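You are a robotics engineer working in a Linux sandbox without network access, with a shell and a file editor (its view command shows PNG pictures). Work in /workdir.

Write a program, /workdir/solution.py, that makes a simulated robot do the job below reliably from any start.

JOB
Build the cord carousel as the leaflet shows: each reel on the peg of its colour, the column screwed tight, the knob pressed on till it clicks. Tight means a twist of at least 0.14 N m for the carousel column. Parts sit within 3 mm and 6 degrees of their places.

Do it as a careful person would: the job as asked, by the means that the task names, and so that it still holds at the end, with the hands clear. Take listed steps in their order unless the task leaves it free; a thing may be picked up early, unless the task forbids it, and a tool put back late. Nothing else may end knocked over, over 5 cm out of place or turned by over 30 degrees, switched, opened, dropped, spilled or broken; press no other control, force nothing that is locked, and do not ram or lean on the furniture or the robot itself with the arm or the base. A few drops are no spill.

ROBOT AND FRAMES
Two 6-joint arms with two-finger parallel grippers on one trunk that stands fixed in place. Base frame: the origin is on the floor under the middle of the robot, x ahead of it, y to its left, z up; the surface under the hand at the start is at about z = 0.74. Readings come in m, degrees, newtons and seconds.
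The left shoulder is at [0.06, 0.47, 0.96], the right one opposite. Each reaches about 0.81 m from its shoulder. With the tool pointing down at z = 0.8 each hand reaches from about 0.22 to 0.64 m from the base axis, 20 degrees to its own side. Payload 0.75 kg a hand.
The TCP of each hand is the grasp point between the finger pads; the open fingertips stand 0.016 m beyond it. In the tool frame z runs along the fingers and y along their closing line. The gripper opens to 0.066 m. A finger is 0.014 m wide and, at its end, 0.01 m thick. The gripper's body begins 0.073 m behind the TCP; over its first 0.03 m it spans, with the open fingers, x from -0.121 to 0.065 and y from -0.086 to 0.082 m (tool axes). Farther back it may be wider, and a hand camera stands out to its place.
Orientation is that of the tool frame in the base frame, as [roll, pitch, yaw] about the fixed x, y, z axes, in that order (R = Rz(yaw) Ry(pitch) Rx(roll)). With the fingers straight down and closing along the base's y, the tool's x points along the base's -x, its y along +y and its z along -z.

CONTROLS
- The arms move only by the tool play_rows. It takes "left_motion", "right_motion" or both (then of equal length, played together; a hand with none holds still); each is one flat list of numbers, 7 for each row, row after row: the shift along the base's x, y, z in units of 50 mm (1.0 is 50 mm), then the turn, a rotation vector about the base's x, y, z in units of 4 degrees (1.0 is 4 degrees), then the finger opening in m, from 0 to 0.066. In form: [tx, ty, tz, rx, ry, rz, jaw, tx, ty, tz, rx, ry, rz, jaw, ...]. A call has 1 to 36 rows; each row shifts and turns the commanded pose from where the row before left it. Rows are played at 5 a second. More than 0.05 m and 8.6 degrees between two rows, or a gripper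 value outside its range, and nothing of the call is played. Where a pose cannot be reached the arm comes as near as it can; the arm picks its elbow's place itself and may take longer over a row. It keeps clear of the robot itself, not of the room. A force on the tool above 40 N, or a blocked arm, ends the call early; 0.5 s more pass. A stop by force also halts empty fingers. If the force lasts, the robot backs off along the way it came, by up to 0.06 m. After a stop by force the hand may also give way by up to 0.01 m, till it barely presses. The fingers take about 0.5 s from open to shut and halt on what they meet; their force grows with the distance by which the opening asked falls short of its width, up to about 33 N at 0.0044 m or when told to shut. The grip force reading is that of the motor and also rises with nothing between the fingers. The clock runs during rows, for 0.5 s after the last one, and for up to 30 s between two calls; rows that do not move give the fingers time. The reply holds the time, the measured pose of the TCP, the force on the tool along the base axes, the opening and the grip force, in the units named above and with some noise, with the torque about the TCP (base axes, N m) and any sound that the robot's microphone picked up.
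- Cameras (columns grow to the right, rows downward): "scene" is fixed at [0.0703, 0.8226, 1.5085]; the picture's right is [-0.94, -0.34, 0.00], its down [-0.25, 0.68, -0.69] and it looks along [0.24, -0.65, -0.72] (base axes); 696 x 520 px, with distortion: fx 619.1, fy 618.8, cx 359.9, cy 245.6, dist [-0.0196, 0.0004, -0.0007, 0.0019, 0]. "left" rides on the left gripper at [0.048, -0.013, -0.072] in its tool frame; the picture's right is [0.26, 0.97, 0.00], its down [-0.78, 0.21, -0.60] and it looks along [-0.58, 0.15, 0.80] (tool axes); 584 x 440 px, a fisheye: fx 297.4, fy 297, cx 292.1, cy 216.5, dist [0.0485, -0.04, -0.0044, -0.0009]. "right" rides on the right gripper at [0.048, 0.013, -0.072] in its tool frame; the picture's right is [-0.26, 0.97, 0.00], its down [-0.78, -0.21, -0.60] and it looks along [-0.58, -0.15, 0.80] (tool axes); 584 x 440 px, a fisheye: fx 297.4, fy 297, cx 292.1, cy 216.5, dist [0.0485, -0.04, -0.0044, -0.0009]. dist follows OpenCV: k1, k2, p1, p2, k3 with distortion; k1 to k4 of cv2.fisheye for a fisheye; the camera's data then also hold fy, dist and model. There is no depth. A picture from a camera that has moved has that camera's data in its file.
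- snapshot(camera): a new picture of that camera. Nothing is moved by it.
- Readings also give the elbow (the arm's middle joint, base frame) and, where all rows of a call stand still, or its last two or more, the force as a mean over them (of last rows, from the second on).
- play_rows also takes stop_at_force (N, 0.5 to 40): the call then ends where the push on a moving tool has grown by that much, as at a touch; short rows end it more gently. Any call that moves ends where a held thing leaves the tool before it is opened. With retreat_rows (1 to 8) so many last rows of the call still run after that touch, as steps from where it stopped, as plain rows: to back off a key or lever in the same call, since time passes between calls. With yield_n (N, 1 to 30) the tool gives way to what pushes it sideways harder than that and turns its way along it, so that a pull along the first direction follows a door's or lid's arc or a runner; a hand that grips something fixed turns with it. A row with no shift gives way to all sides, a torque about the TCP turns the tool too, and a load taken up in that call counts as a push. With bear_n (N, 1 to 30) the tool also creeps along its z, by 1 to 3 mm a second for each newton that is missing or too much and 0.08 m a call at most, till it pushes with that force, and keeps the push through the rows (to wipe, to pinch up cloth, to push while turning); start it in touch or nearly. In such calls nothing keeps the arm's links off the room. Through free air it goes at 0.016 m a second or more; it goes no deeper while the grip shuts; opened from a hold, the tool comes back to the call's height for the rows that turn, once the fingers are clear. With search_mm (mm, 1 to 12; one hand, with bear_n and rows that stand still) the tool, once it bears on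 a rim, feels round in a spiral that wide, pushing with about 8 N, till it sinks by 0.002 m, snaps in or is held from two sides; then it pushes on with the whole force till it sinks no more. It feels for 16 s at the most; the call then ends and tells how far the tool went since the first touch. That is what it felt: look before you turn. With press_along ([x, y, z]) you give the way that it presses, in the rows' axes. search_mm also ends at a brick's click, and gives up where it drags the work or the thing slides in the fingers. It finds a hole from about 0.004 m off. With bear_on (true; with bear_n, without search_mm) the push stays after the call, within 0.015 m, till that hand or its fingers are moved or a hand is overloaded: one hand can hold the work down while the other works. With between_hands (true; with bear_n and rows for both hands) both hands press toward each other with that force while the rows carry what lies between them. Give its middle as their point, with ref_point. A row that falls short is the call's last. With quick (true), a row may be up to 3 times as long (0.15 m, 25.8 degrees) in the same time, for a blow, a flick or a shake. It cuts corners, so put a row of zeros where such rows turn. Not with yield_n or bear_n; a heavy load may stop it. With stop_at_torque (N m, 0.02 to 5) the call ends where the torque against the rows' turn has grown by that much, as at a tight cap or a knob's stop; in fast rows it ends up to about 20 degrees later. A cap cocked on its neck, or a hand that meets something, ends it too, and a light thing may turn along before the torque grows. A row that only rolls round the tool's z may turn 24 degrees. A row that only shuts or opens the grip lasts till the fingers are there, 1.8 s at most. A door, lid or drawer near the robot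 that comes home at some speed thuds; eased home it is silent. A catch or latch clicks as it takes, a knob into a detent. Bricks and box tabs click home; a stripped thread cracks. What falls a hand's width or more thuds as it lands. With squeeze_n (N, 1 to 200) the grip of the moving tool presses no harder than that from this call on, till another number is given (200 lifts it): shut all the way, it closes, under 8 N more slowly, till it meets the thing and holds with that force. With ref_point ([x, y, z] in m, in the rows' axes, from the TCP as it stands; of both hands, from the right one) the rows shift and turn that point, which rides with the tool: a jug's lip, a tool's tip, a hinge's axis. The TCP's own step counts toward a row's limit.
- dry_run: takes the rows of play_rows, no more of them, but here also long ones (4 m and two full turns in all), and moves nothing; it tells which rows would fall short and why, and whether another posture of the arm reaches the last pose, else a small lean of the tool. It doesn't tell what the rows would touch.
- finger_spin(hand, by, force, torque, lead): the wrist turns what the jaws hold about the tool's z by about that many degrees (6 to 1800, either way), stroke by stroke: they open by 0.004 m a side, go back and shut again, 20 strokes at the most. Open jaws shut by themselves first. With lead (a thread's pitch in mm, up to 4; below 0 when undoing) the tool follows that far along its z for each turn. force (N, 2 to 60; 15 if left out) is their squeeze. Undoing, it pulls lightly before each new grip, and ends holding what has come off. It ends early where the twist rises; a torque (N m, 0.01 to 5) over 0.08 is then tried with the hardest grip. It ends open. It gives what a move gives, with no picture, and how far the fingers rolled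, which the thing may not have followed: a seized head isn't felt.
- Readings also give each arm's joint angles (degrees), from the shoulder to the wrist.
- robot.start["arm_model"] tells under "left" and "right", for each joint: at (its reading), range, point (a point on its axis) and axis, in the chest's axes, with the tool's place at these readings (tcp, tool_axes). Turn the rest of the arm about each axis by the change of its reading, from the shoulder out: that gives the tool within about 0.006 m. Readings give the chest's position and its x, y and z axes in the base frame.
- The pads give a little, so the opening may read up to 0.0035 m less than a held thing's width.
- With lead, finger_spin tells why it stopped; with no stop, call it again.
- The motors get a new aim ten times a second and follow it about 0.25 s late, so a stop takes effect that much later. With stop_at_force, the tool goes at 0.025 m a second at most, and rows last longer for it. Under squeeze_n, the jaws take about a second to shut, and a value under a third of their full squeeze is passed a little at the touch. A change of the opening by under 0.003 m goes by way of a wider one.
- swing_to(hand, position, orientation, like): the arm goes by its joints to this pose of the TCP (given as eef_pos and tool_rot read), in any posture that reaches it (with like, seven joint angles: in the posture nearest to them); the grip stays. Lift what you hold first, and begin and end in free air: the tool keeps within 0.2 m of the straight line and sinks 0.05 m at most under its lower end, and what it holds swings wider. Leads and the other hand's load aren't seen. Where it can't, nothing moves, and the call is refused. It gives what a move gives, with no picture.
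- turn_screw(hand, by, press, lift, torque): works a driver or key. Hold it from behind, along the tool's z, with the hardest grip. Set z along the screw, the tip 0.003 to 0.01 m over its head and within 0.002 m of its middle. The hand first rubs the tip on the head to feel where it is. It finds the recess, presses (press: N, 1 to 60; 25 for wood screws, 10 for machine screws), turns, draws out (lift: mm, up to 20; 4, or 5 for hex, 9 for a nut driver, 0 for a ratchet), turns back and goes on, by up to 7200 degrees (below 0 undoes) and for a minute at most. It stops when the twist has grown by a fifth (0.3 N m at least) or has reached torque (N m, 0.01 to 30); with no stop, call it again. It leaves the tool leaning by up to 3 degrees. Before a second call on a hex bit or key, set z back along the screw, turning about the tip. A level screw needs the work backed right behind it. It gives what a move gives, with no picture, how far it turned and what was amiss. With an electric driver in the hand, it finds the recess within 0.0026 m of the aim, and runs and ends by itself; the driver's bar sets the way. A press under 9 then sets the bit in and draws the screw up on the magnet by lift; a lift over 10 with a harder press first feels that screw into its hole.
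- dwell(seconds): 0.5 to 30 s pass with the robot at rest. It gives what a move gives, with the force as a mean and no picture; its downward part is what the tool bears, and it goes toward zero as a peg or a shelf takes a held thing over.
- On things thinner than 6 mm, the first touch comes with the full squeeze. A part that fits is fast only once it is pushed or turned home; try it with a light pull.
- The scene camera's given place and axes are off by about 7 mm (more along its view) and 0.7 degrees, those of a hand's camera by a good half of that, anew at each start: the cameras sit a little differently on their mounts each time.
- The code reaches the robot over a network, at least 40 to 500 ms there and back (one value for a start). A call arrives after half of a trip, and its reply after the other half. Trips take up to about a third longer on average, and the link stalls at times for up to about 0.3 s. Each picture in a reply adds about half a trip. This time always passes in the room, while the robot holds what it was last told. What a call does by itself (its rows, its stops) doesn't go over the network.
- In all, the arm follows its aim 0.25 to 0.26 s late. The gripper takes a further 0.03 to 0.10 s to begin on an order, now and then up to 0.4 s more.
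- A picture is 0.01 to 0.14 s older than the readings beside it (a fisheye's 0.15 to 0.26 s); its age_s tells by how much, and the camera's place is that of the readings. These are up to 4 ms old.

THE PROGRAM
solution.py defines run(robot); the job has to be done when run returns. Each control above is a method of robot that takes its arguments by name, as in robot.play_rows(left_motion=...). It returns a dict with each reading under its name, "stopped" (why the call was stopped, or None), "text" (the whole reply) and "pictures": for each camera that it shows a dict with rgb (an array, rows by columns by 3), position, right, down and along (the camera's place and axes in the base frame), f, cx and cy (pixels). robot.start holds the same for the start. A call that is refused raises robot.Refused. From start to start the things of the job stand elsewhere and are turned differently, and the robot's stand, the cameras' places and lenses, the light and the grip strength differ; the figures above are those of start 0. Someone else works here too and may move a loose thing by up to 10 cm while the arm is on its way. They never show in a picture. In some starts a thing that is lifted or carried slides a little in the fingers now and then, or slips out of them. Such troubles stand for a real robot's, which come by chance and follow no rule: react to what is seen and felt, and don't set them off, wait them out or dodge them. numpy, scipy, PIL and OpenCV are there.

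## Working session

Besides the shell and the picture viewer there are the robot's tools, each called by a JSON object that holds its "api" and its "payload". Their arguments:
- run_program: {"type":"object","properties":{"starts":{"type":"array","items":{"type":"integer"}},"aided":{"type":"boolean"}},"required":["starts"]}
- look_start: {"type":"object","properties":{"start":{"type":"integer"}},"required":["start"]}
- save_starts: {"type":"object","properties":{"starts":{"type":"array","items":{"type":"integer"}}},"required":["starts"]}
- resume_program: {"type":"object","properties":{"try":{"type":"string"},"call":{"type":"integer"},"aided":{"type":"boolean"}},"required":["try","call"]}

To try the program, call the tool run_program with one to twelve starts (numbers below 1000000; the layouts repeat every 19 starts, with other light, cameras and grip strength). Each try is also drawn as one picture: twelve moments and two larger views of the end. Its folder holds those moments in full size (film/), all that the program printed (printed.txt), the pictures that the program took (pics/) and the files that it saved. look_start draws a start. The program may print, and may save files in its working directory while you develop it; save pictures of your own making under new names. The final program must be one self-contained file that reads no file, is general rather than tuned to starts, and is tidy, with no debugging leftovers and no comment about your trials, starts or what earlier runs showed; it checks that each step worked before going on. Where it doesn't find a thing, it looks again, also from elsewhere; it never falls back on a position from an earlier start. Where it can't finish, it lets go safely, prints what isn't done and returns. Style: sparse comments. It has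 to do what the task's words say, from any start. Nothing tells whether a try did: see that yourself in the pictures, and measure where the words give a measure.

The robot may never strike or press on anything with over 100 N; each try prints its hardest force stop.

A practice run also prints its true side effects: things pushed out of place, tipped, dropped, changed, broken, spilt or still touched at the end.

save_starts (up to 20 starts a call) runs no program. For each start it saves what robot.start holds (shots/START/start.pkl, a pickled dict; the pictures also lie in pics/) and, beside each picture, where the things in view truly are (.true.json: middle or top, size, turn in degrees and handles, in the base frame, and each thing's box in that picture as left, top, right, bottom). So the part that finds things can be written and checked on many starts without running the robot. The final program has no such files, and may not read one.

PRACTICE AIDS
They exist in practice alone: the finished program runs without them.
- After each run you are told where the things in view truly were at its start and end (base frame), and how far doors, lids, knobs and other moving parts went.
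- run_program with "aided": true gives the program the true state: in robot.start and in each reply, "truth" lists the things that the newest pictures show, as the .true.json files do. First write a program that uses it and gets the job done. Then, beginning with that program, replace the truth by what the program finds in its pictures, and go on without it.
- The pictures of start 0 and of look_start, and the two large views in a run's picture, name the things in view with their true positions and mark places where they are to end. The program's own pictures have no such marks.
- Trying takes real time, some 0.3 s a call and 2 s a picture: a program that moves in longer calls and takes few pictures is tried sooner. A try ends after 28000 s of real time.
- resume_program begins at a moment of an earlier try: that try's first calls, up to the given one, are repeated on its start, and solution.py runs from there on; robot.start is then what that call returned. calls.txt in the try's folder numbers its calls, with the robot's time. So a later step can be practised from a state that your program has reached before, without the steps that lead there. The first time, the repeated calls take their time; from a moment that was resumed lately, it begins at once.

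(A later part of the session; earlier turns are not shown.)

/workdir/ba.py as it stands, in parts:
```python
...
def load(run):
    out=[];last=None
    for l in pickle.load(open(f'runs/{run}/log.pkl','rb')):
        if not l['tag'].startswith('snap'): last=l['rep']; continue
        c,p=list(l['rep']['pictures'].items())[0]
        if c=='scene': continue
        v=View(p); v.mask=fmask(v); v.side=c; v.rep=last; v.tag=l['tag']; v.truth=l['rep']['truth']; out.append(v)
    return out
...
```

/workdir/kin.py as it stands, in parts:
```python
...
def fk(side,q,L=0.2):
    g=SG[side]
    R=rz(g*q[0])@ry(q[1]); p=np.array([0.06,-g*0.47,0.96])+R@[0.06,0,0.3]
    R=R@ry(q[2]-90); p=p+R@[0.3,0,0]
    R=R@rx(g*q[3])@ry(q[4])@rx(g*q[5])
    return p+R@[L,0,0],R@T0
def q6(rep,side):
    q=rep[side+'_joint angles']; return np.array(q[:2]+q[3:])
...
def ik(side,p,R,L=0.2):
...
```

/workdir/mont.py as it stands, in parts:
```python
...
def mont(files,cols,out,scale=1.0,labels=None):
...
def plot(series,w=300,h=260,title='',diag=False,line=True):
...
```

View /workdir/v/lay.png

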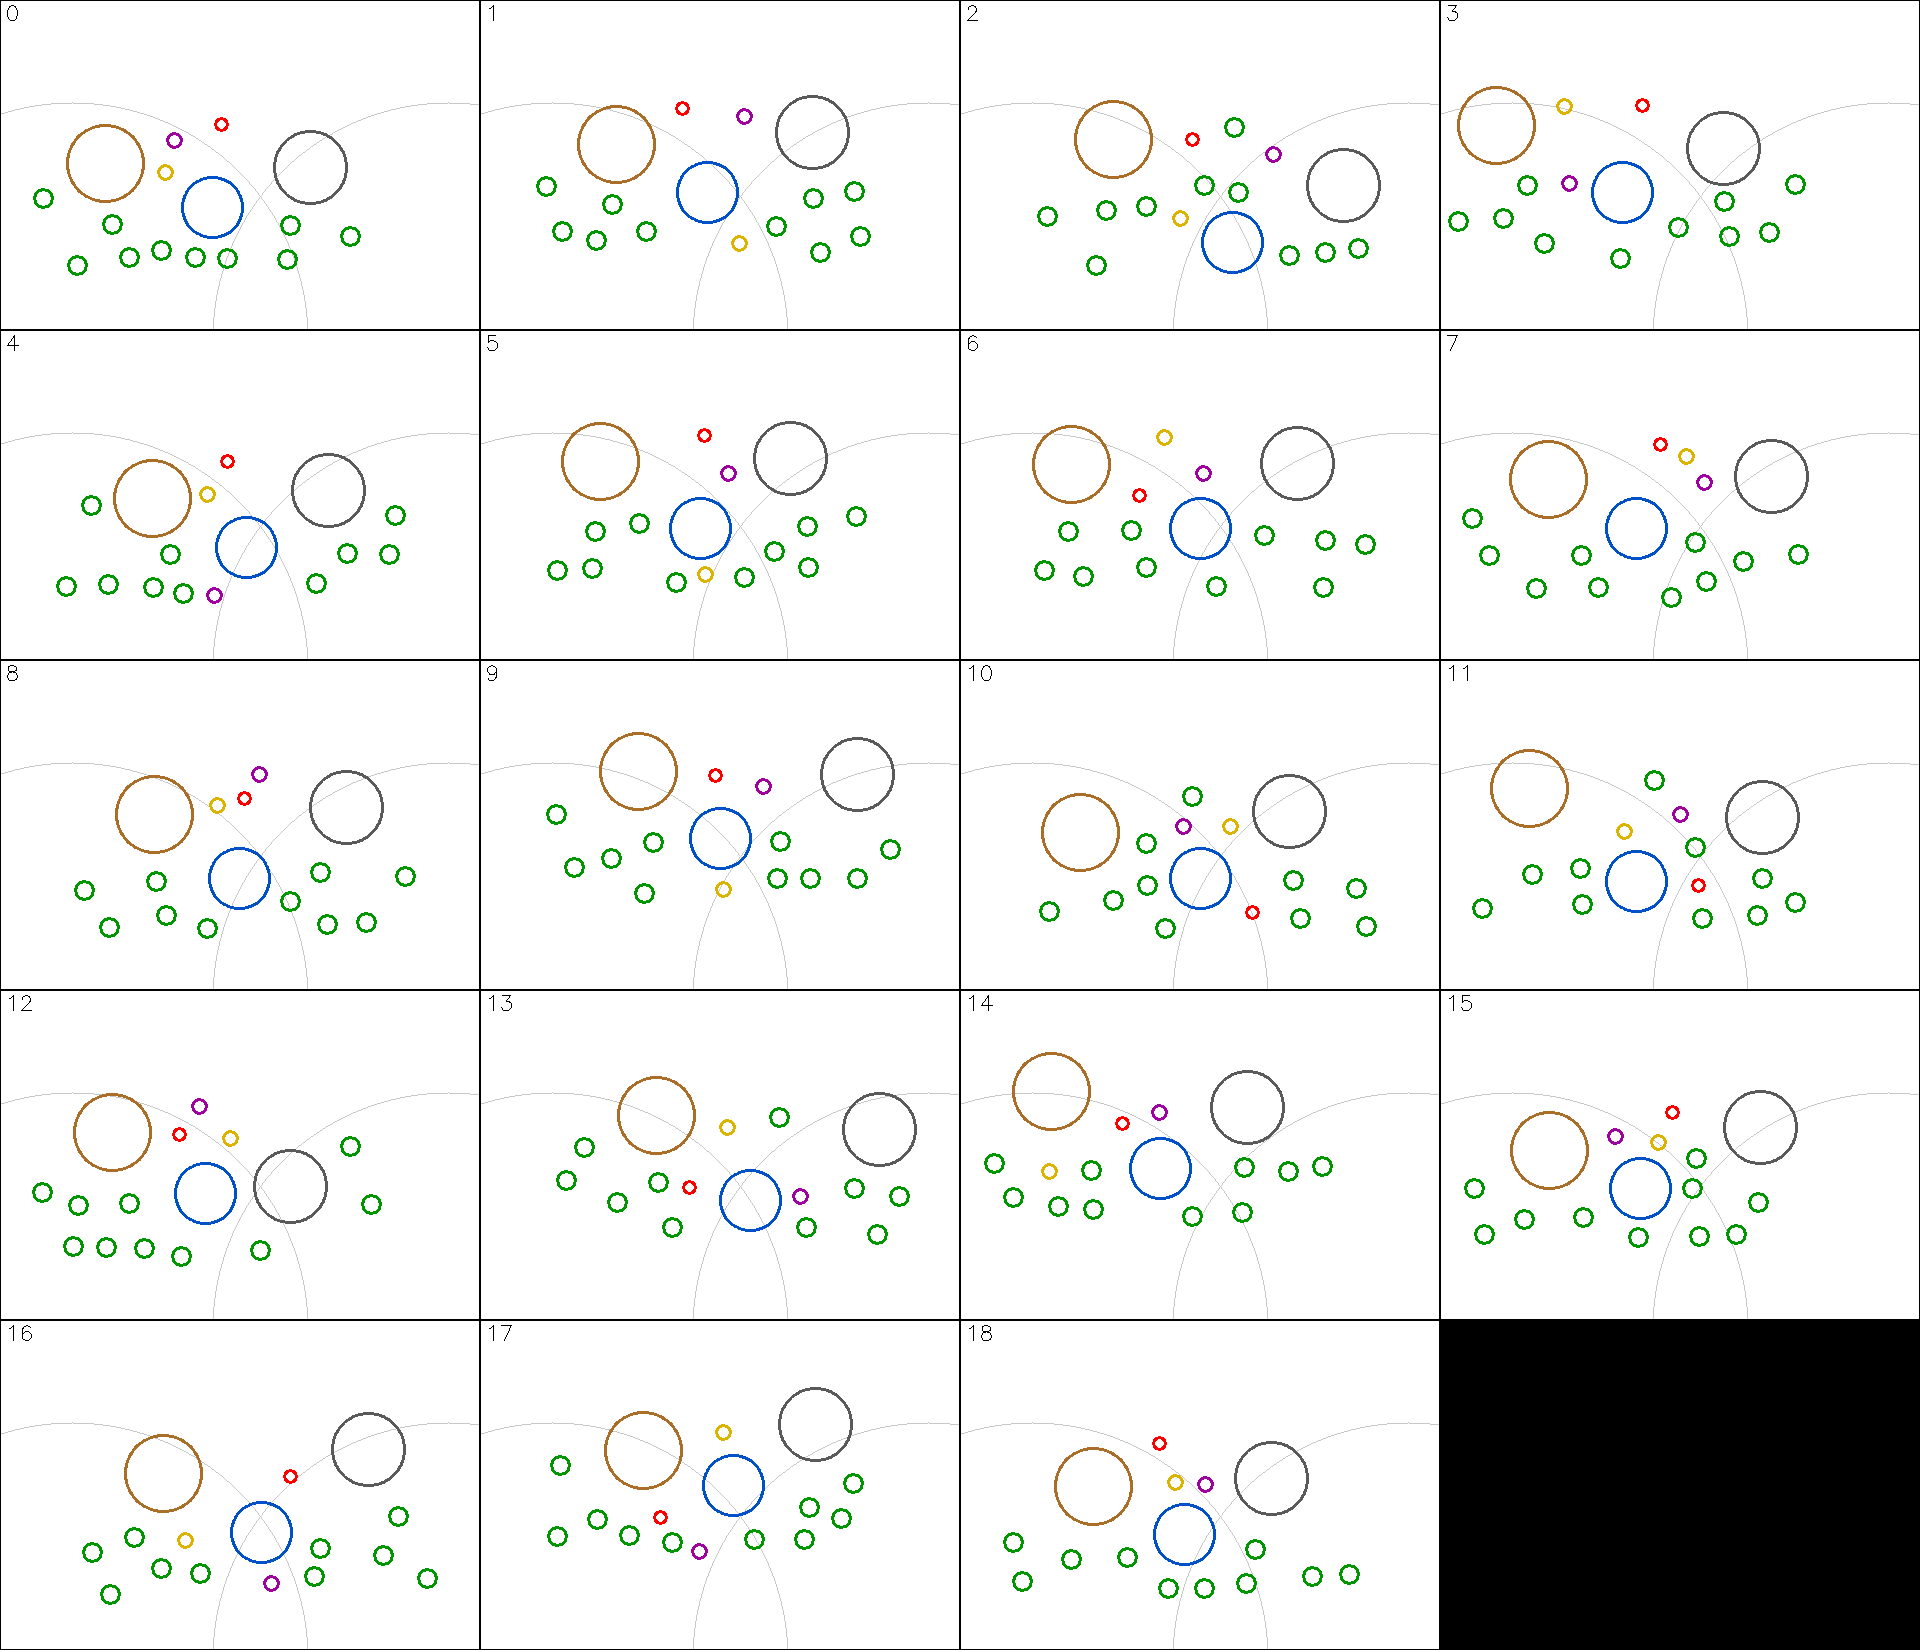

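```bash
cd /workdir; ls runs/004_start0/pics | head -8; ls runs/003_start0/pics | grep png; python -c "
from mont import mont
import glob
f=[]
for s in (0,7,10):
    g=sorted(x for x in glob.glob(f'runs/004_start{s}/pics/*.png') if 'scene' not in x); f+=[g[3],g[12],g[32]]
mont(f,3,'v/a.png')
"; cat e3.py
```

```text
000_left.json
000_left.png
000_right.json
000_right.png
000_scene.json
000_scene.png
006_left.json
006_left.png
000_left.png
000_right.png
000_scene.png
005_left.png
007_left.png
012_left.png
015_left.png
020_left.png
022_left.png
027_right.png
029_right.png
032_right.png
037_left.png
039_left.png
044_left.png
046_left.png
049_left.png
056_right.png
058_left.png
061_left.png
063_left.png
066_left.png
068_left.png
069_right.png
070_scene.png
def run(robot):
    rng=np.random.default_rng(1)
    A={'left':Arm(robot,'left'),'right':Arm(robot,'right')}
    park={'left':[0.30,0.45,1.0],'right':[0.30,-0.45,1.0]}
    for s in A: A[s].go(park[s],pose(s,park[s]))
    foot=truth(robot,'carousel foot')[0]; small=truth(robot,'small turntable')[0]
    for s,a in A.items():
        c=foot if s=='left' else small
        p=back(s,c,0.0,0.89)
        while not ok(s,p,pose(s,p)) or ik(s,p,pose(s,p))[2]<45: p=back(s,p,0.01,0.89)
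        a.go(p,pose(s,p),hold=3); q0=ik(s,a.p,a.R)
        seq=list(np.arange(0.3,2.2,.3))+list(np.arange(1.8,-2.2,-.3))+list(np.arange(-1.8,0.1,.3))
        for k,d in enumerate(seq):
            q=q0+d*np.array([.3,1,-1,1,1,1]); a.go(*fk(s,q),hold=2,tag='stair')
            if k%3==0: a.snap('stair')
        a.last=robot.dwell(seconds=5); LOG.append(dict(tag='dwell',side=s,p=a.p,R=a.R,rep=a.last))
        n=0
        while n<16:
            p=np.array([rng.uniform(.28,.54),-SG[s]*rng.uniform(-.05,.45),rng.uniform(.88,.98)])
            Q=pose(s,p,rng.choice([0,0,10,25]),rng.uniform(-70,70))
            if not ok(s,p,Q) or not ok(s,(p+a.p)/2,Q): continue
            n+=1; a.go(p,Q,hold=4,tag='rand'); a.snap('rand')
        a.go(park[s],pose(s,park[s]))
    save()
```

View /workdir/v/a.png

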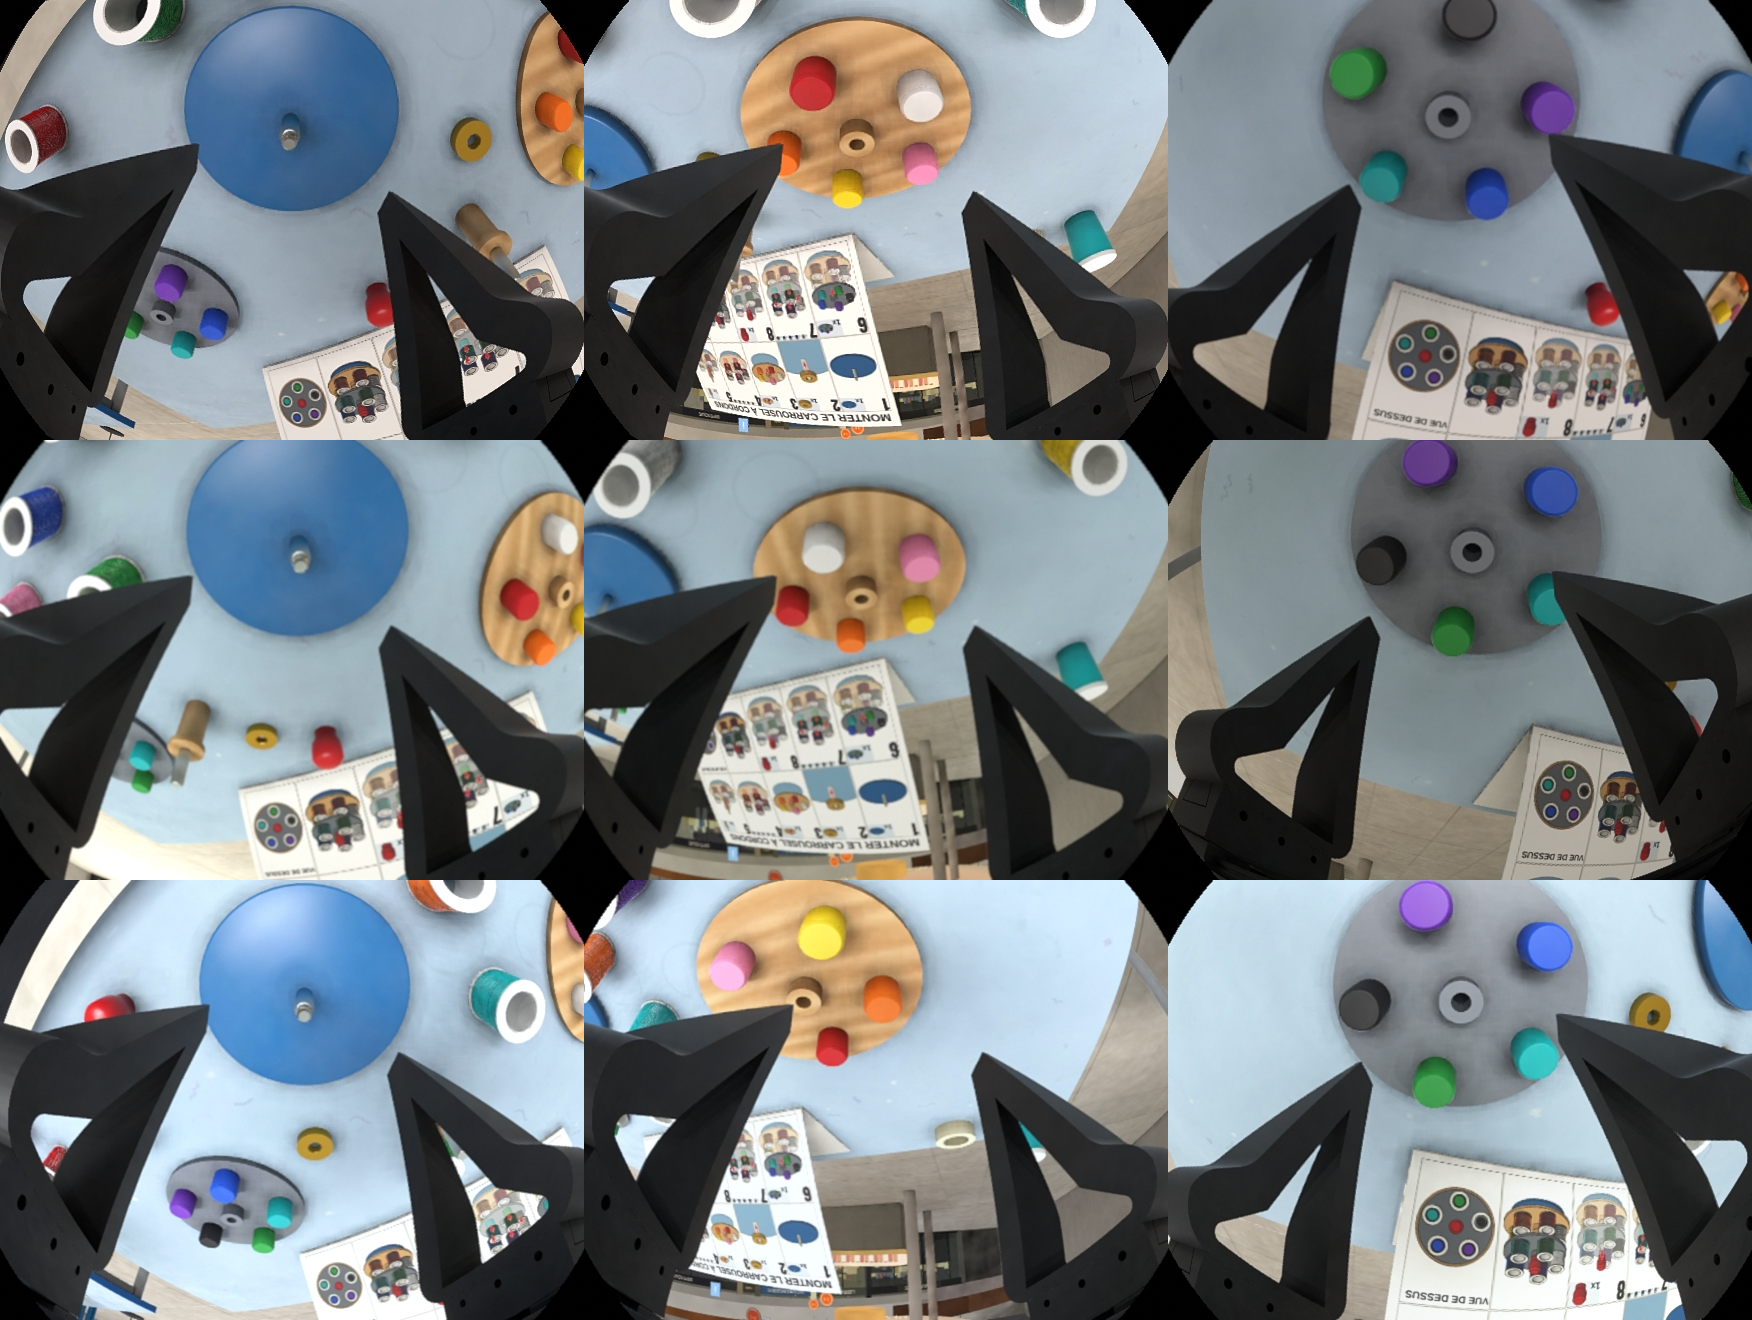

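```bash
cd /workdir; export OMP_NUM_THREADS=1; cat > h1.py <<'E'
from kin import *
import pickle
from mont import *
ims=[]
for s,side in ((0,'left'),(7,'left'),(10,'right')):
    L=[l for l in pickle.load(open(f'runs/004_start{s}/log.pkl','rb')) if l['tag']=='stair' and l['side']==side]
    C=np.array([ik(side,l['p'],l['R']) for l in L]); M=np.array([ik(side,l['rep'][side+'_eef_pos'],Rot.from_euler('xyz',l['rep'][side+'_tool_rot'],degrees=True).as_matrix()) for l in L])
    for j in range(6): ims.append(plot([(C[:,j]-C[-1,j],M[:,j]-C[-1,j])],diag=True,title=f'{s} j{j} q={C[0,j]:.0f}'))
mont(ims,6,'v/a.png')
import glob
g=sorted(glob.glob('runs/003_start0/pics/*.png'))[-9:]
print(g)
mont(g,3,'v/b.png')
E
python h1.py; cat st3.py
```

```text
['runs/003_start0/pics/049_left.png', 'runs/003_start0/pics/056_right.png', 'runs/003_start0/pics/058_left.png', 'runs/003_start0/pics/061_left.png', 'runs/003_start0/pics/063_left.png', 'runs/003_start0/pics/066_left.png', 'runs/003_start0/pics/068_left.png', 'runs/003_start0/pics/069_right.png', 'runs/003_start0/pics/070_scene.png']
from ba import *
from mont import plot
side='left'
def jac(side,q):
    p,R=fk(side,q); J=np.zeros((6,6))
    for i in range(6):
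        p2,R2=fk(side,q+np.eye(6)[i]*1e-3); J[:,i]=np.r_[p2-p,Rot.from_matrix(R2@R.T).as_rotvec()]/np.radians(1e-3)
    return J
ims=[];ims2=[]
for s in (0,7):
  L=pickle.load(open(f'runs/005_start{s}/log.pkl','rb')); D=[]; prev=None
  for l in L:
    if l['side']!=side: continue
    r=l['rep']; Q=Rot.from_euler('xyz',r[side+'_tool_rot'],degrees=True).as_matrix()
    c=ik(side,l['p'],l['R']); m=ik(side,r[side+'_eef_pos'],Q)
    tau=jac(side,m).T@np.r_[r[side+'_wrist_force'],r[side+'_ft_torque']]
    if l['tag']!='rand' and s==0: print(l['tag'],m-c,(r[side+'_eef_pos']-l['p'])*1000,Rot.from_matrix(Q@l['R'].T).as_rotvec(degrees=True),tau)
    if l['tag']=='rand': D.append(np.r_[m-c,tau,m,m-prev])
    prev=m
  D=np.array(D); np.save(f'fr{s}.npy',D)
  e=np.radians(np.c_[D[:,13],D[:,13]+D[:,14]-90]); rad=.06*np.cos(e[:,0])+.3*np.sin(e[:,0])+.3*np.cos(e[:,1])
  ims+=[plot([(D[:,j],D[:,6+j])],title=f'tau vs lag {j}',line=False) for j in range(6)]
  ims+=[plot([(rad[m],D[m,j]) for m in (D[:,18+j]>1,D[:,18+j]<-1)],title=f'lag vs reach {j}',line=False) for j in range(6)]
mont(ims,6,'v/a.png')
```

View /workdir/v/a.png

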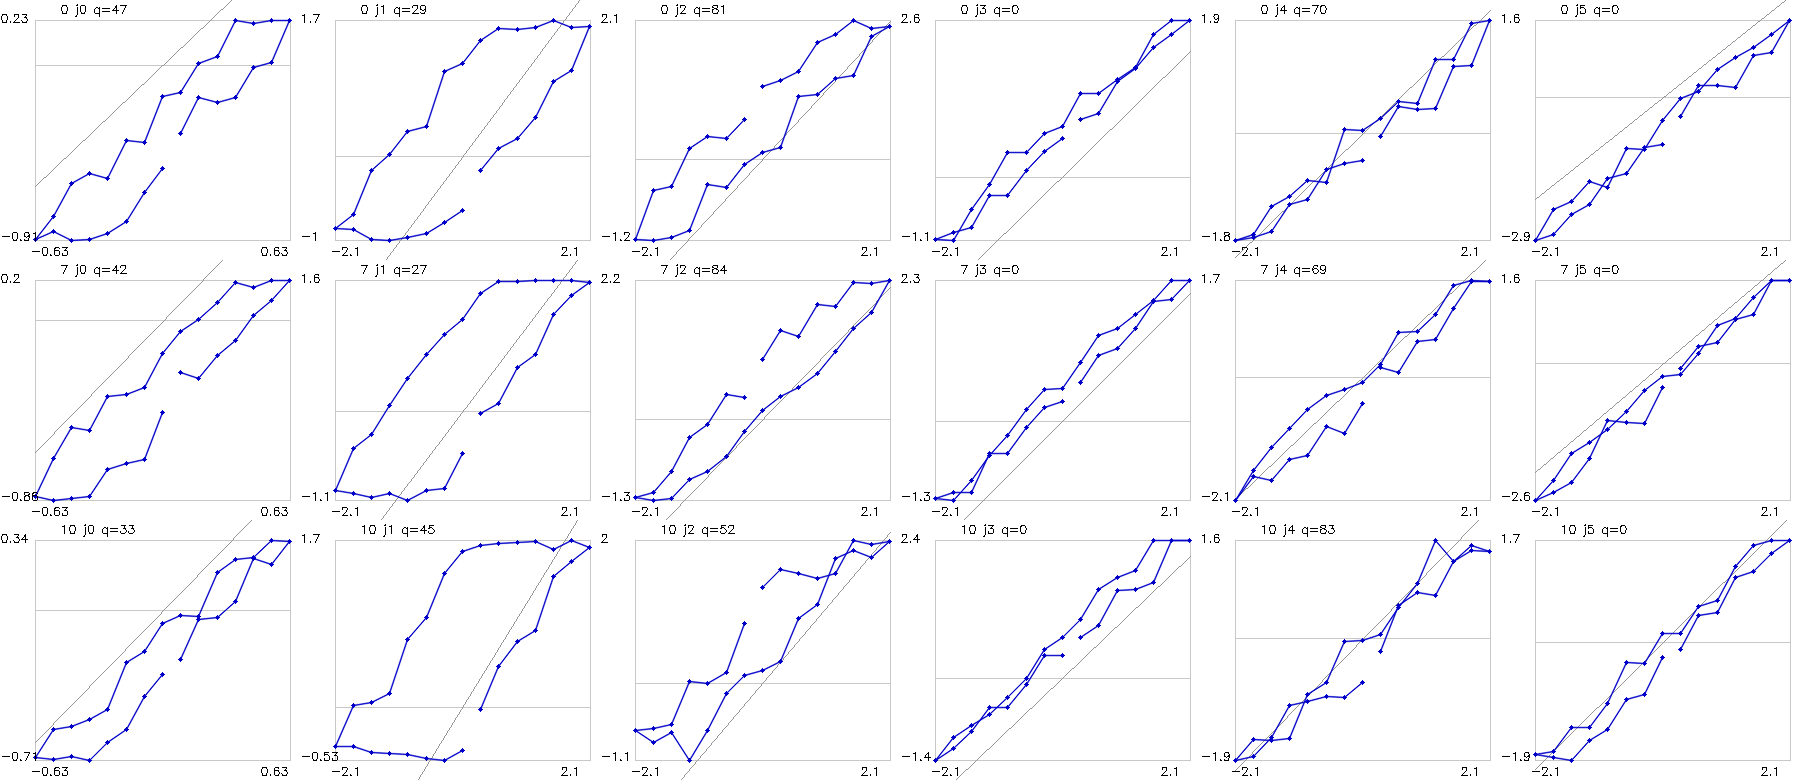

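View /workdir/v/b.png

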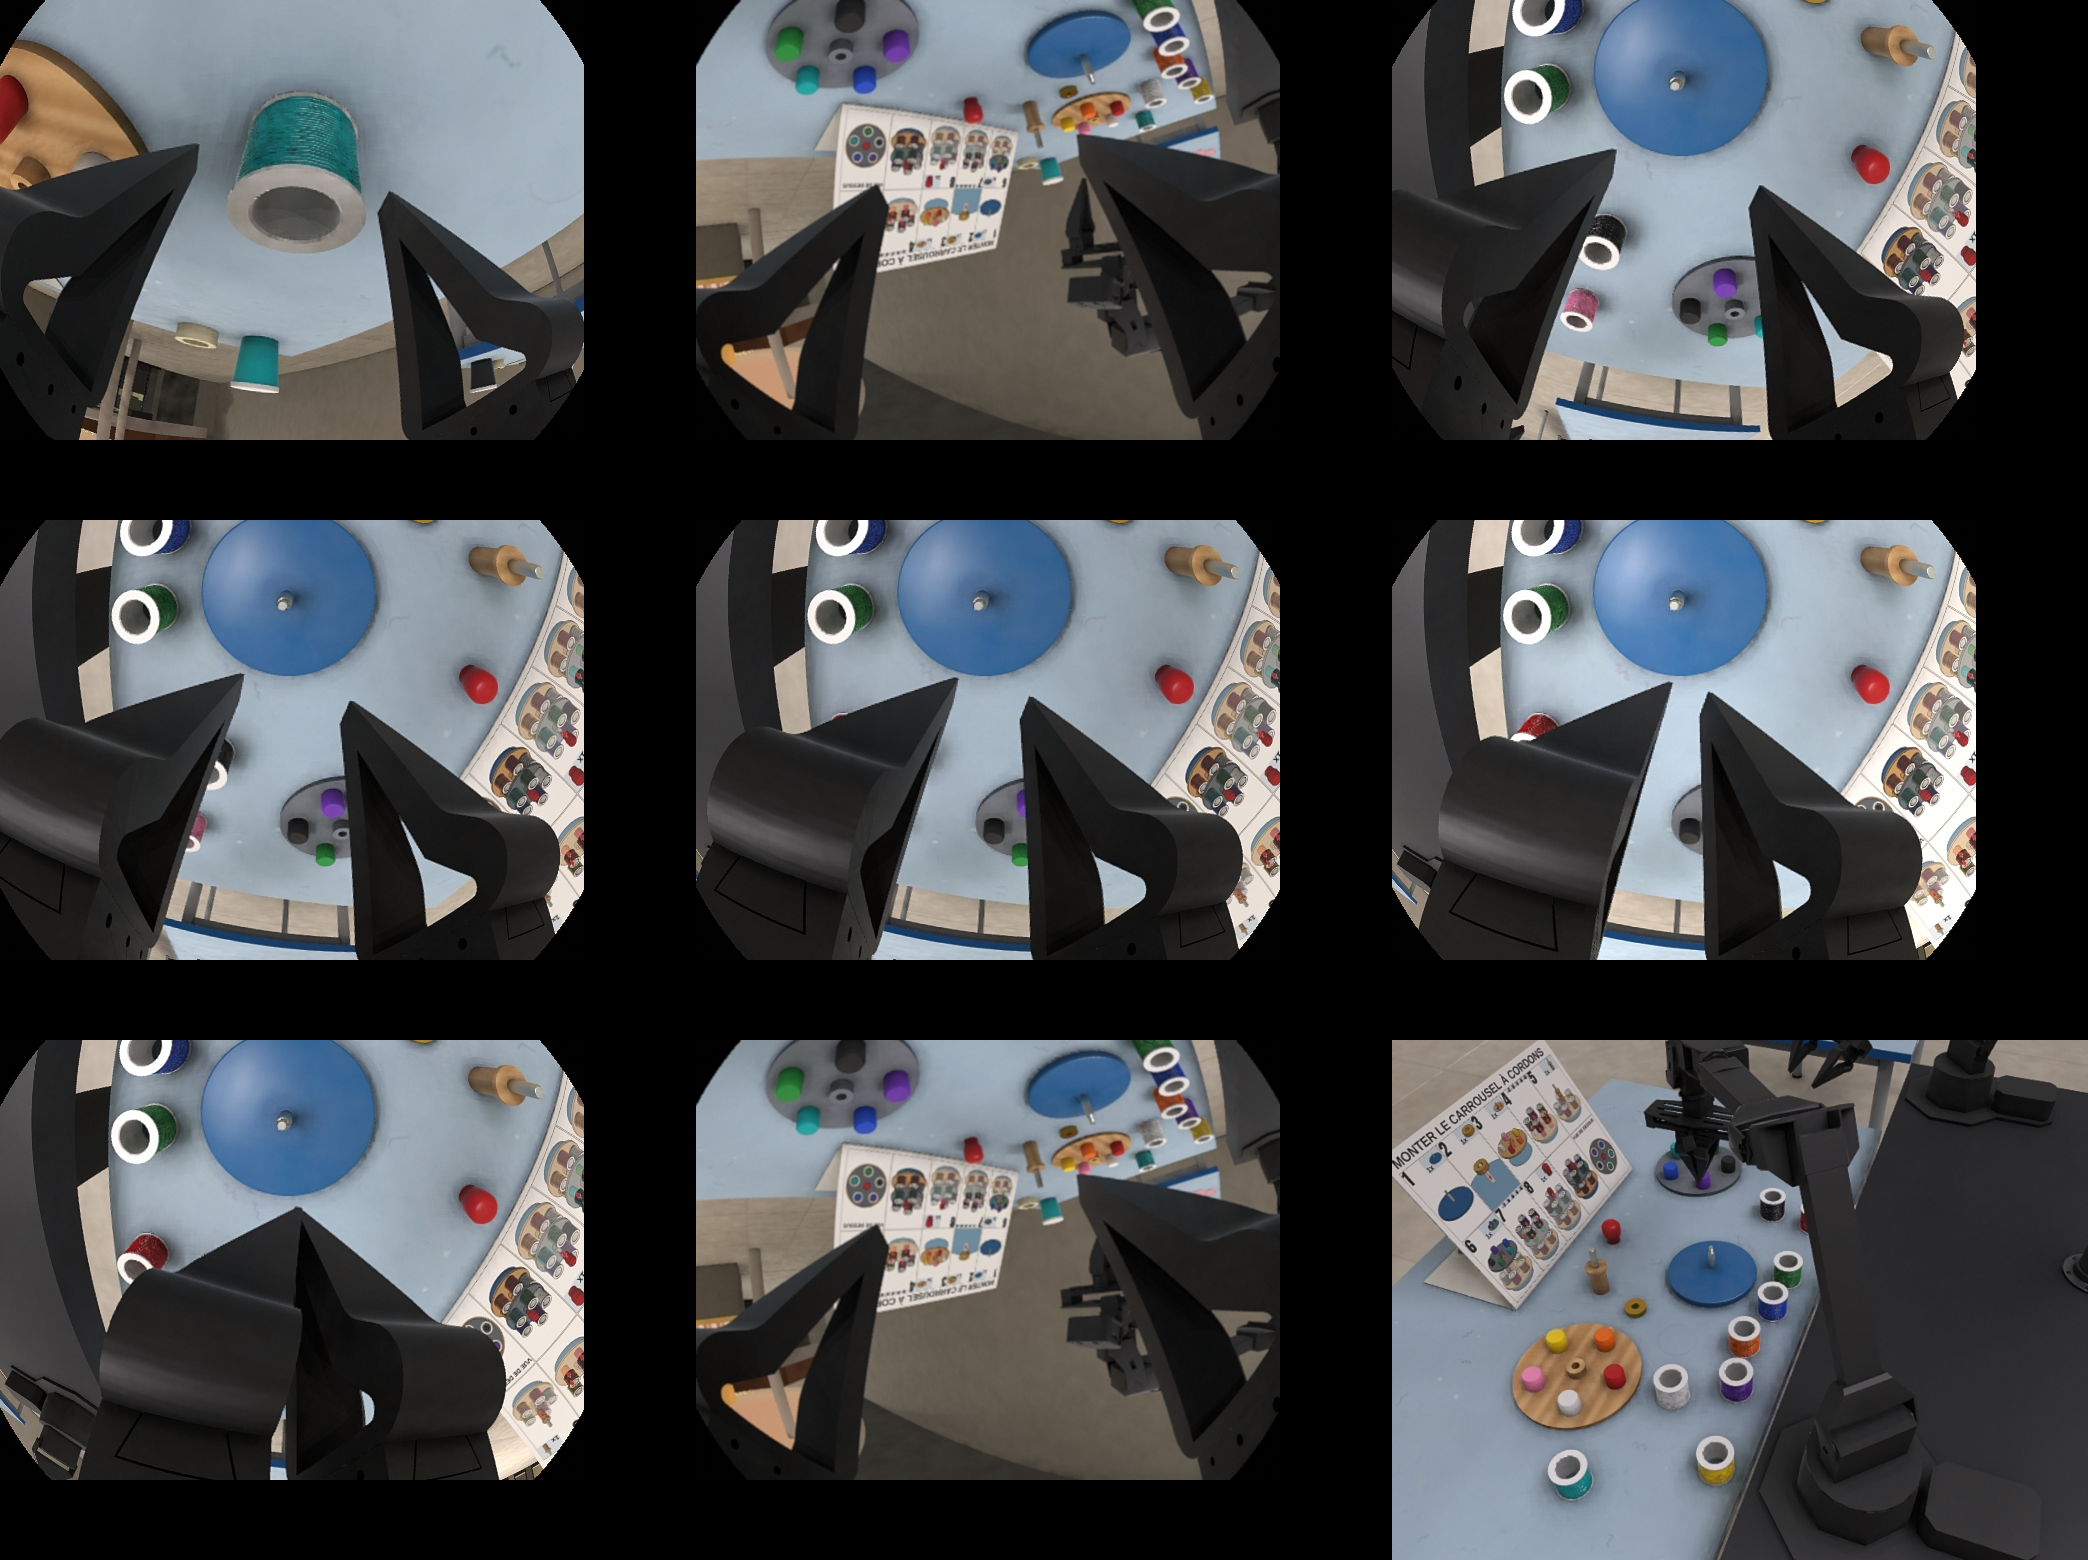

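```bash
cd /workdir; export OMP_NUM_THREADS=1; python st3.py | cut -c1-170 | head -48; python - <<'E'
from kin import *
import pickle
np.set_printoptions(precision=2,suppress=True,linewidth=200)
side='left'
L=[l for l in pickle.load(open(f'runs/004_start0/log.pkl','rb')) if l['tag']=='stair' and l['side']==side]
for l in L[:22]:
    r=l['rep'];Q=Rot.from_euler('xyz',r[side+'_tool_rot'],degrees=True).as_matrix()
    print(ik(side,l['p'],l['R']),ik(side,r[side+'_eef_pos'],Q),q6(r,side),r['t'])
print(L[3]['rep']['text'])
E
```

```text
swing [-0.17  0.34  0.87  0.12  0.3   0.45] [-3.2  4.5 -7.1] [0.97 1.15 0.65] [0.14 0.73 3.29 0.19 2.37 0.07]
zero [-0.14  0.34  0.81  0.   -0.15  0.01] [-1.8  3.3 -6.9] [0.7  0.72 0.14] [ 0.03  0.33  2.41  0.03  1.58 -0.  ]
zero [-0.14  0.37  0.75  0.   -0.12  0.01] [-1.7  3.2 -6.8] [0.7  0.72 0.14] [-0.42  0.52  2.39 -0.19  1.49 -0.01]
zero [-0.13  0.38  0.73  0.   -0.11  0.02] [-1.7  3.1 -6.8] [0.7  0.72 0.14] [0.1  0.18 2.1  0.04 1.43 0.04]
zero [-0.12  0.39  0.71  0.   -0.1   0.03] [-1.7  3.  -6.8] [0.7  0.72 0.14] [-0.2  -0.07  1.76 -0.09  1.29  0.01]
zero [-0.12  0.42  0.66  0.   -0.08  0.03] [-1.6  2.9 -6.8] [0.7  0.72 0.14] [ 0.42  0.03  1.4   0.2   0.98 -0.  ]
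down [-0.12  0.35  0.4  -0.    0.25 -0.07] [-1.5  2.8 -4.9] [0.7  0.72 0.04] [ 0.12 -0.39  0.66  0.07  0.84  0.02]
down [-0.11  0.35  0.17 -0.    0.28 -0.07] [-0.8  2.1 -3.7] [0.56 0.57 0.04] [-0.02 -1.25 -0.22 -0.03  0.6   0.01]
down [-0.09  0.3   0.01 -0.    0.29 -0.04] [-0.4  1.4 -2.5] [0.42 0.43 0.04] [ 0.1  -1.76 -0.91  0.02  0.28  0.03]
down [-0.09  0.36 -0.12 -0.    0.26 -0.04] [ 0.1  0.9 -2.4] [0.35 0.36 0.04] [ 0.46 -1.82 -1.58  0.19 -0.22 -0.01]
down [-0.09  0.44 -0.27 -0.    0.33 -0.04] [ 0.4  0.6 -2.3] [0.35 0.36 0.04] [ 0.03 -1.92 -1.66  0.   -0.23 -0.01]
down [-0.11  0.29 -0.08 -0.    0.19 -0.07] [ 0.3  1.  -2. ] [0.28 0.29 0.04] [-0.41 -1.93 -1.56 -0.19 -0.17 -0.01]
down [-0.06  0.3  -0.1  -0.    0.3  -0.02] [-0.2  0.9 -2. ] [0.35 0.36 0.04] [-0.22 -1.81 -1.36 -0.09 -0.03  0.03]
down [-0.06  0.34 -0.14 -0.    0.3  -0.02] [-0.1  0.8 -2.1] [0.35 0.36 0.04] [-0.14 -1.77 -1.44 -0.04 -0.14  0.05]
down [-0.09  0.27 -0.03 -0.    0.26 -0.04] [-0.2  1.2 -2.1] [0.35 0.36 0.04] [-0.08 -2.   -1.72 -0.06 -0.22  0.  ]
down [-0.08  0.36 -0.03 -0.    0.17 -0.03] [-0.1  1.  -2.8] [0.35 0.36 0.04] [-0.25 -1.46 -1.07 -0.08 -0.    0.02]
down [-0.04  0.29 -0.06  0.    0.27  0.  ] [-0.4  0.9 -2.1] [0.35 0.36 0.04] [-0.13 -1.6  -1.46 -0.05 -0.22  0.01]
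down [-0.1   0.28 -0.07 -0.    0.29 -0.05] [-0.1  1.2 -2. ] [0.35 0.36 0.04] [-0.26 -1.8  -1.49 -0.1  -0.14  0.01]
down [-0.05  0.25 -0.08 -0.    0.32 -0.01] [-0.4  1.  -1.7] [0.35 0.36 0.04] [ 0.01 -1.74 -1.64  0.03 -0.3   0.04]
down [-0.05  0.26  0.09 -0.    0.15 -0.01] [-0.6  1.2 -2.6] [0.35 0.36 0.04] [-0.23 -1.37 -1.05 -0.1  -0.02  0.01]
x [-0.    0.24  0.19 -0.    0.17  0.04] [-1.3  1.3 -2.9] [0.42 0.43 0.04] [-0.02 -1.96 -1.76 -0.01 -0.28  0.01]
x [0.05 0.32 0.35 0.   0.02 0.09] [-1.9  1.3 -4.4] [0.49 0.5  0.04] [-0.02 -0.59  1.04 -0.02  1.04  0.01]
x [0.09 0.33 0.38 0.   0.09 0.13] [-2.4  1.3 -4.6] [0.56 0.57 0.04] [ 0.04 -0.68  0.8   0.03  0.9   0.03]
x [ 0.13  0.27  0.5  -0.    0.03  0.08] [-2.9  1.3 -4.7] [ 0.56  0.57 -0.06] [-0.21 -0.22  1.26 -0.07  1.   -0.  ]
x [ 0.14  0.44  0.58 -0.    0.08 -0.01] [-3.5  1.8 -6.5] [ 0.77  0.79 -0.16] [-0.22  0.82  3.13 -0.1   1.88  0.01]
x [ 0.17  0.35  0.73 -0.   -0.08  0.02] [-3.8  1.7 -6.5] [ 0.7   0.72 -0.16] [-0.16  0.36  2.31 -0.06  1.51 -0.  ]
x [ 0.17  0.31  0.8  -0.01 -0.01  0.02] [-4.2  2.1 -6.5] [ 0.77  0.79 -0.16] [0.29 1.29 4.01 0.13 2.33 0.01]
x [ 0.24  0.41  0.79 -0.01 -0.1   0.09] [-4.4  1.5 -7.3] [ 0.77  0.79 -0.16] [0.02 0.82 3.74 0.02 2.37 0.01]
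zero [ 0.23  0.45  0.71 -0.01 -0.06  0.08] [-4.2  1.4 -7.2] [ 0.77  0.79 -0.16] [ 0.22  0.9   3.48  0.08  2.15 -0.01]
zero [ 0.22  0.48  0.64 -0.01 -0.02  0.07] [-4.   1.3 -7.1] [ 0.77  0.79 -0.16] [-0.02  1.06  3.42  0.01  2.04  0.03]
zero [ 0.22  0.5   0.58 -0.01  0.02  0.07] [-3.9  1.2 -7. ] [ 0.77  0.79 -0.16] [-0.    0.53  2.67  0.06  1.72  0.03]
up [ 0.19  0.69  0.76 -0.01 -0.04  0.04] [-4.3  2.  -9.4] [ 0.98  1.   -0.16] [0.48 1.31 3.44 0.21 1.88 0.03]
up [ 0.19  0.85  0.74 -0.01 -0.09 -0.06] [ -4.2   1.9 -10.7] [ 1.05  1.07 -0.26] [-0.11  1.18  2.17 -0.01  0.96  0.03]
up [ 0.12  1.03  0.83 -0.01 -0.06 -0.03] [ -4.3   2.8 -12.6] [ 1.26  1.29 -0.16] [-0.02  1.79  2.65 -0.03  1.06  0.  ]
up [ 0.13  1.2   1.09 -0.01 -0.29 -0.02] [ -4.8   3.2 -15.3] [ 1.39  1.43 -0.16] [ 0.24  1.84  2.46  0.08  0.86 -0.02]
up [ 0.11  1.38  0.66 -0.01 -0.04 -0.04] [ -3.8   2.4 -14.7] [ 1.39  1.43 -0.16] [-0.26  1.29  0.87 -0.11 -0.09  0.02]
up [ 0.08  1.51  0.84 -0.02 -0.16 -0.07] [ -4.    3.  -16.7] [ 1.53  1.58 -0.16] [-0.07  2.53  2.37 -0.04  0.48  0.  ]
up [ 0.12  1.66  0.85 -0.02 -0.1  -0.03] [ -4.4   2.9 -17.9] [ 1.67  1.72 -0.16] [0.39 2.46 2.   0.18 0.23 0.02]
up [ 0.13  1.75  0.81 -0.02 -0.06 -0.02] [ -4.4   2.8 -18.5] [ 1.74  1.79 -0.16] [-0.05  2.75  2.04 -0.03  0.12 -0.03]
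up [ 0.13  1.9   0.74 -0.02 -0.04 -0.02] [ -4.2   2.6 -19.4] [ 1.81  1.86 -0.16] [-0.17  2.73  1.59 -0.09 -0.25  0.  ]
up [ 0.12  1.93  0.88 -0.02 -0.21 -0.04] [ -4.1   2.7 -20.4] [ 1.81  1.86 -0.16] [-0.37  2.47  1.47 -0.14 -0.17 -0.  ]
up [ 0.13  2.    0.91 -0.02 -0.11 -0.02] [ -4.5   2.9 -21.1] [ 1.95  2.01 -0.16] [ 0.39  2.9   1.24  0.16 -0.56 -0.04]
up [ 0.12  1.98  0.93 -0.02 -0.1  -0.03] [ -4.4   2.9 -21. ] [ 1.95  2.01 -0.16] [ 0.22  2.55  1.03  0.08 -0.58 -0.01]
up [ 0.12  2.01  0.89 -0.02 -0.2  -0.03] [ -3.9   2.5 -21.1] [ 1.88  1.93 -0.16] [ 0.28  2.57  0.74  0.14 -0.81 -0.02]
up [ 0.11  1.94  1.12 -0.02 -0.26 -0.04] [ -4.4   3.  -21.7] [ 1.95  2.01 -0.16] [ 0.2   2.69  1.2   0.08 -0.53 -0.02]
slowdown [ 0.09  0.99 -0.14 -0.01  0.35 -0.06] [-1.4  0.3 -7.5] [ 0.84  0.86 -0.16] [-0.19 -1.42 -2.68 -0.08 -1.29  0.02]
slowdown [ 0.09  0.3  -0.04 -0.    0.24 -0.06] [-1.2  0.1 -2.3] [ 0.35  0.36 -0.16] [ 0.33 -2.26 -1.78  0.1  -0.2   0.02]
slowdown [ 0.06  0.25 -0.07 -0.    0.33 -0.1 ] [-1.1  0.4 -1.7] [ 0.35  0.36 -0.16] [ 0.37 -2.03 -1.24  0.13  0.1  -0.03]
[47.29 29.34 80.78  0.3  70.19  0.3 ] [46.84 28.87 81.7   0.96 69.84 -0.39] [46.8 28.9 81.7  1.  69.8 -0.5] 10.4
[47.38 29.64 80.48  0.6  70.49  0.6 ] [47.03 29.14 81.4   1.07 70.35  0.27] [47.  29.2 81.4  1.1 70.3  0.2] 12.6
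[47.47 29.94 80.18  0.9  70.79  0.9 ] [47.   29.26 81.43  1.61 70.3   0.26] [47.  29.4 81.3  1.6 70.4  0.2] 14.1
[47.56 30.24 79.88  1.2  71.09  1.2 ] [47.03 29.51 81.26  1.82 70.32  0.21] [47.  29.6 81.1  1.8 70.4  0.2] 15.6
[47.65 30.54 79.58  1.5  71.39  1.5 ] [47.19 29.95 80.68  2.16 71.03  0.88] [47.2 30.  80.6  2.2 71.   0.9] 17.9
[47.74 30.84 79.28  1.8  71.69  1.8 ] [47.21 30.09 80.61  2.38 71.05  0.94] [47.2 30.2 80.5  2.4 71.1  0.9] 19.4
[47.83 31.14 78.98  2.1  71.99  2.1 ] [47.43 30.62 79.87  2.63 71.82  1.6 ] [47.4 30.7 79.8  2.6 71.8  1.6] 21.0
[47.74 30.84 79.28  1.8  71.69  1.8 ] [47.43 30.61 79.86  2.62 71.76  1.31] [47.4 30.8 79.8  2.6 71.8  1.3] 23.2
[47.65 30.54 79.58  1.5  71.39  1.5 ] [47.42 30.7  79.9   2.38 71.14  1.04] [47.4 30.8 79.9  2.3 71.1  1. ] 24.8
[47.56 30.24 79.88  1.2  71.09  1.2 ] [47.43 30.61 80.01  1.84 71.15  0.83] [47.4 30.8 79.9  1.9 71.2  0.8] 26.3
[47.47 29.94 80.18  0.9  70.79  0.9 ] [47.24 30.59 80.7   1.63 70.39  0.59] [47.2 30.7 80.5  1.7 70.5  0.5] 28.5
[47.38 29.64 80.48  0.6  70.49  0.6 ] [47.2  30.59 80.66  1.4  70.44  0.14] [47.2 30.7 80.6  1.4 70.5  0.1] 30.1
[47.29 29.34 80.78  0.3  70.19  0.3 ] [47.06 30.45 81.01  1.4  70.14 -0.02] [47.  30.6 80.9  1.4 70.2 -0.1] 31.6
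[47.2  29.04 81.08 -0.   69.89  0.  ] [47.03 30.17 81.19  0.85 69.94 -0.46] [47.  30.3 81.1  0.8 70.  -0.5] 33.8
[47.11 28.74 81.38 -0.3  69.59 -0.3 ] [46.8  30.08 81.27  0.73 69.96 -1.05] [46.8 30.2 81.2  0.7 69.9 -1.1] 35.3
[47.02 28.44 81.68 -0.6  69.29 -0.6 ] [46.81 29.4  82.05  0.42 69.06 -1.04] [46.8 29.6 81.9  0.4 69.1 -1.1] 36.9
[46.93 28.14 81.98 -0.9  68.99 -0.9 ] [46.61 29.34 82.07  0.41 69.1  -1.84] [46.6 29.4 82.   0.4 69.  -1.8] 39.2
[46.84 27.84 82.28 -1.2  68.69 -1.2 ] [46.63 29.06 82.32 -0.11 68.81 -1.73] [46.6 29.2 82.2 -0.1 68.8 -1.8] 40.8
[46.75 27.54 82.58 -1.5  68.39 -1.5 ] [46.58 28.87 82.37 -0.53 68.65 -2.12] [46.6 28.9 82.4 -0.6 68.6 -2.1] 42.4
[46.66 27.24 82.88 -1.8  68.09 -1.8 ] [46.41 28.34 82.95 -1.05 68.17 -2.3 ] [46.4 28.4 82.9 -1.1 68.2 -2.3] 44.6
[46.57 26.94 83.18 -2.1  67.79 -2.1 ] [46.29 28.16 83.1  -1.04 68.08 -2.92] [46.3 28.3 83.  -1.1 68.1 -2.9] 46.2
[46.66 27.24 82.88 -1.8  68.09 -1.8 ] [46.33 28.16 83.07 -0.93 68.13 -2.82] [46.3 28.2 83.  -0.9 68.1 -2.9] 47.8
t: 15.6
left_eef_pos: [0.3806, 0.1171, 0.8853]
left_tool_rot: [-178.3, -1.1, 133.8]
left_wrist_force: [-8.5, 9.7, -0.4]
left_mean force: [-8.19, 9.21, -0.71]
left_ft_torque: [-0.1, -0.21, 0.02]
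left_opening: 0.0661
left_grasp_force: 0.0
left_joint angles: [47.0, 29.6, 0.0, 81.1, 1.8, 70.4, 0.2]
left_elbow: [0.1949, 0.3224, 1.1898]
right_eef_pos: [0.2995, -0.4499, 1.0038]
right_tool_rot: [178.8, -0.3, -175.5]
right_wrist_force: [4.3, 0.7, 1.3]
right_mean force: [4.74, 0.78, 1.06]
right_ft_torque: [-0.08, 0.15, 0.01]
right_opening: 0.0661
right_grasp_force: 0.1
right_joint angles: [3.8, -21.2, 0.0, 122.2, 1.2, 79.3, -1.0]
right_elbow: [0.0058, -0.47, 1.2623]
left joints allow a turn about the tool's z of: [170.0, -170.0]
chest position: [0.0001, -0.0, 0.9601]
chest axes: [[1.0, 0.0, 0.0], [0.0, 1.0, 0.0], [0.0, 0.0, 1.0]]
```

```bash
cd /workdir; export OMP_NUM_THREADS=1; python - <<'E'
from kin import *
np.set_printoptions(precision=2,suppress=True,linewidth=200)
from scipy.optimize import least_squares
for s in (0,7):
    D=np.load(f'fr{s}.npy'); D=D[np.abs(D[:,:6]).max(1)<4]; print(s,len(D))
    q=D[:,12:18]; mv=D[:,18:]
    e=np.radians(np.c_[q[:,1],q[:,1]+q[:,2]-90]); r2=.06*np.cos(e[:,0])+.3*np.sin(e[:,0]); r3=.3*np.cos(e[:,1]); rad=r2+r3
    r5=np.array([np.hypot(*fk('left',x)[1][:2,2]) for x in q])
    for j in range(6):
        m=abs(mv[:,j])>4; d=np.sign(mv[m,j]); L=[rad,rad,r3,r5,r5,r5][j][m]
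        A=np.c_[np.ones(m.sum()),L,d,d*L]
        x=least_squares(lambda x:A@x-D[m,j],np.zeros(4),loss='cauchy',f_scale=.15).x
        r=A@x-D[m,j]; print(j,m.sum(),x,'res',np.median(abs(r)).round(2),r.std().round(2),'L',L.min().round(2),L.max().round(2))
E
python st3.py >/dev/null
```

```text
0 47
0 45 [ 0.17 -0.25 -0.13  0.37] res 0.13 0.17 L 0.1 0.57
1 42 [-0.37  2.92 -0.12 -1.49] res 0.18 0.5 L 0.1 0.57
2 43 [-0.71  4.36 -0.13 -0.96] res 0.19 0.4 L 0.23 0.3
numpy/_core/fromnumeric.py:3860: RuntimeWarning: Mean of empty slice.
  return _methods._mean(a, axis=axis, dtype=dtype,
numpy/_core/_methods.py:144: RuntimeWarning: invalid value encountered in scalar divide
  ret = ret.dtype.type(ret / rcount)
numpy/_core/_methods.py:222: RuntimeWarning: Degrees of freedom <= 0 for slice
  ret = _var(a, axis=axis, dtype=dtype, out=out, ddof=ddof,
numpy/_core/_methods.py:180: RuntimeWarning: invalid value encountered in divide
  arrmean = um.true_divide(arrmean, div, out=arrmean,
numpy/_core/_methods.py:214: RuntimeWarning: invalid value encountered in scalar divide
  ret = ret.dtype.type(ret / rcount)
Traceback (most recent call last):
  File "<stdin>", line 13, in <module>
ValueError: zero-size array to reduction operation minimum which has no identity
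```

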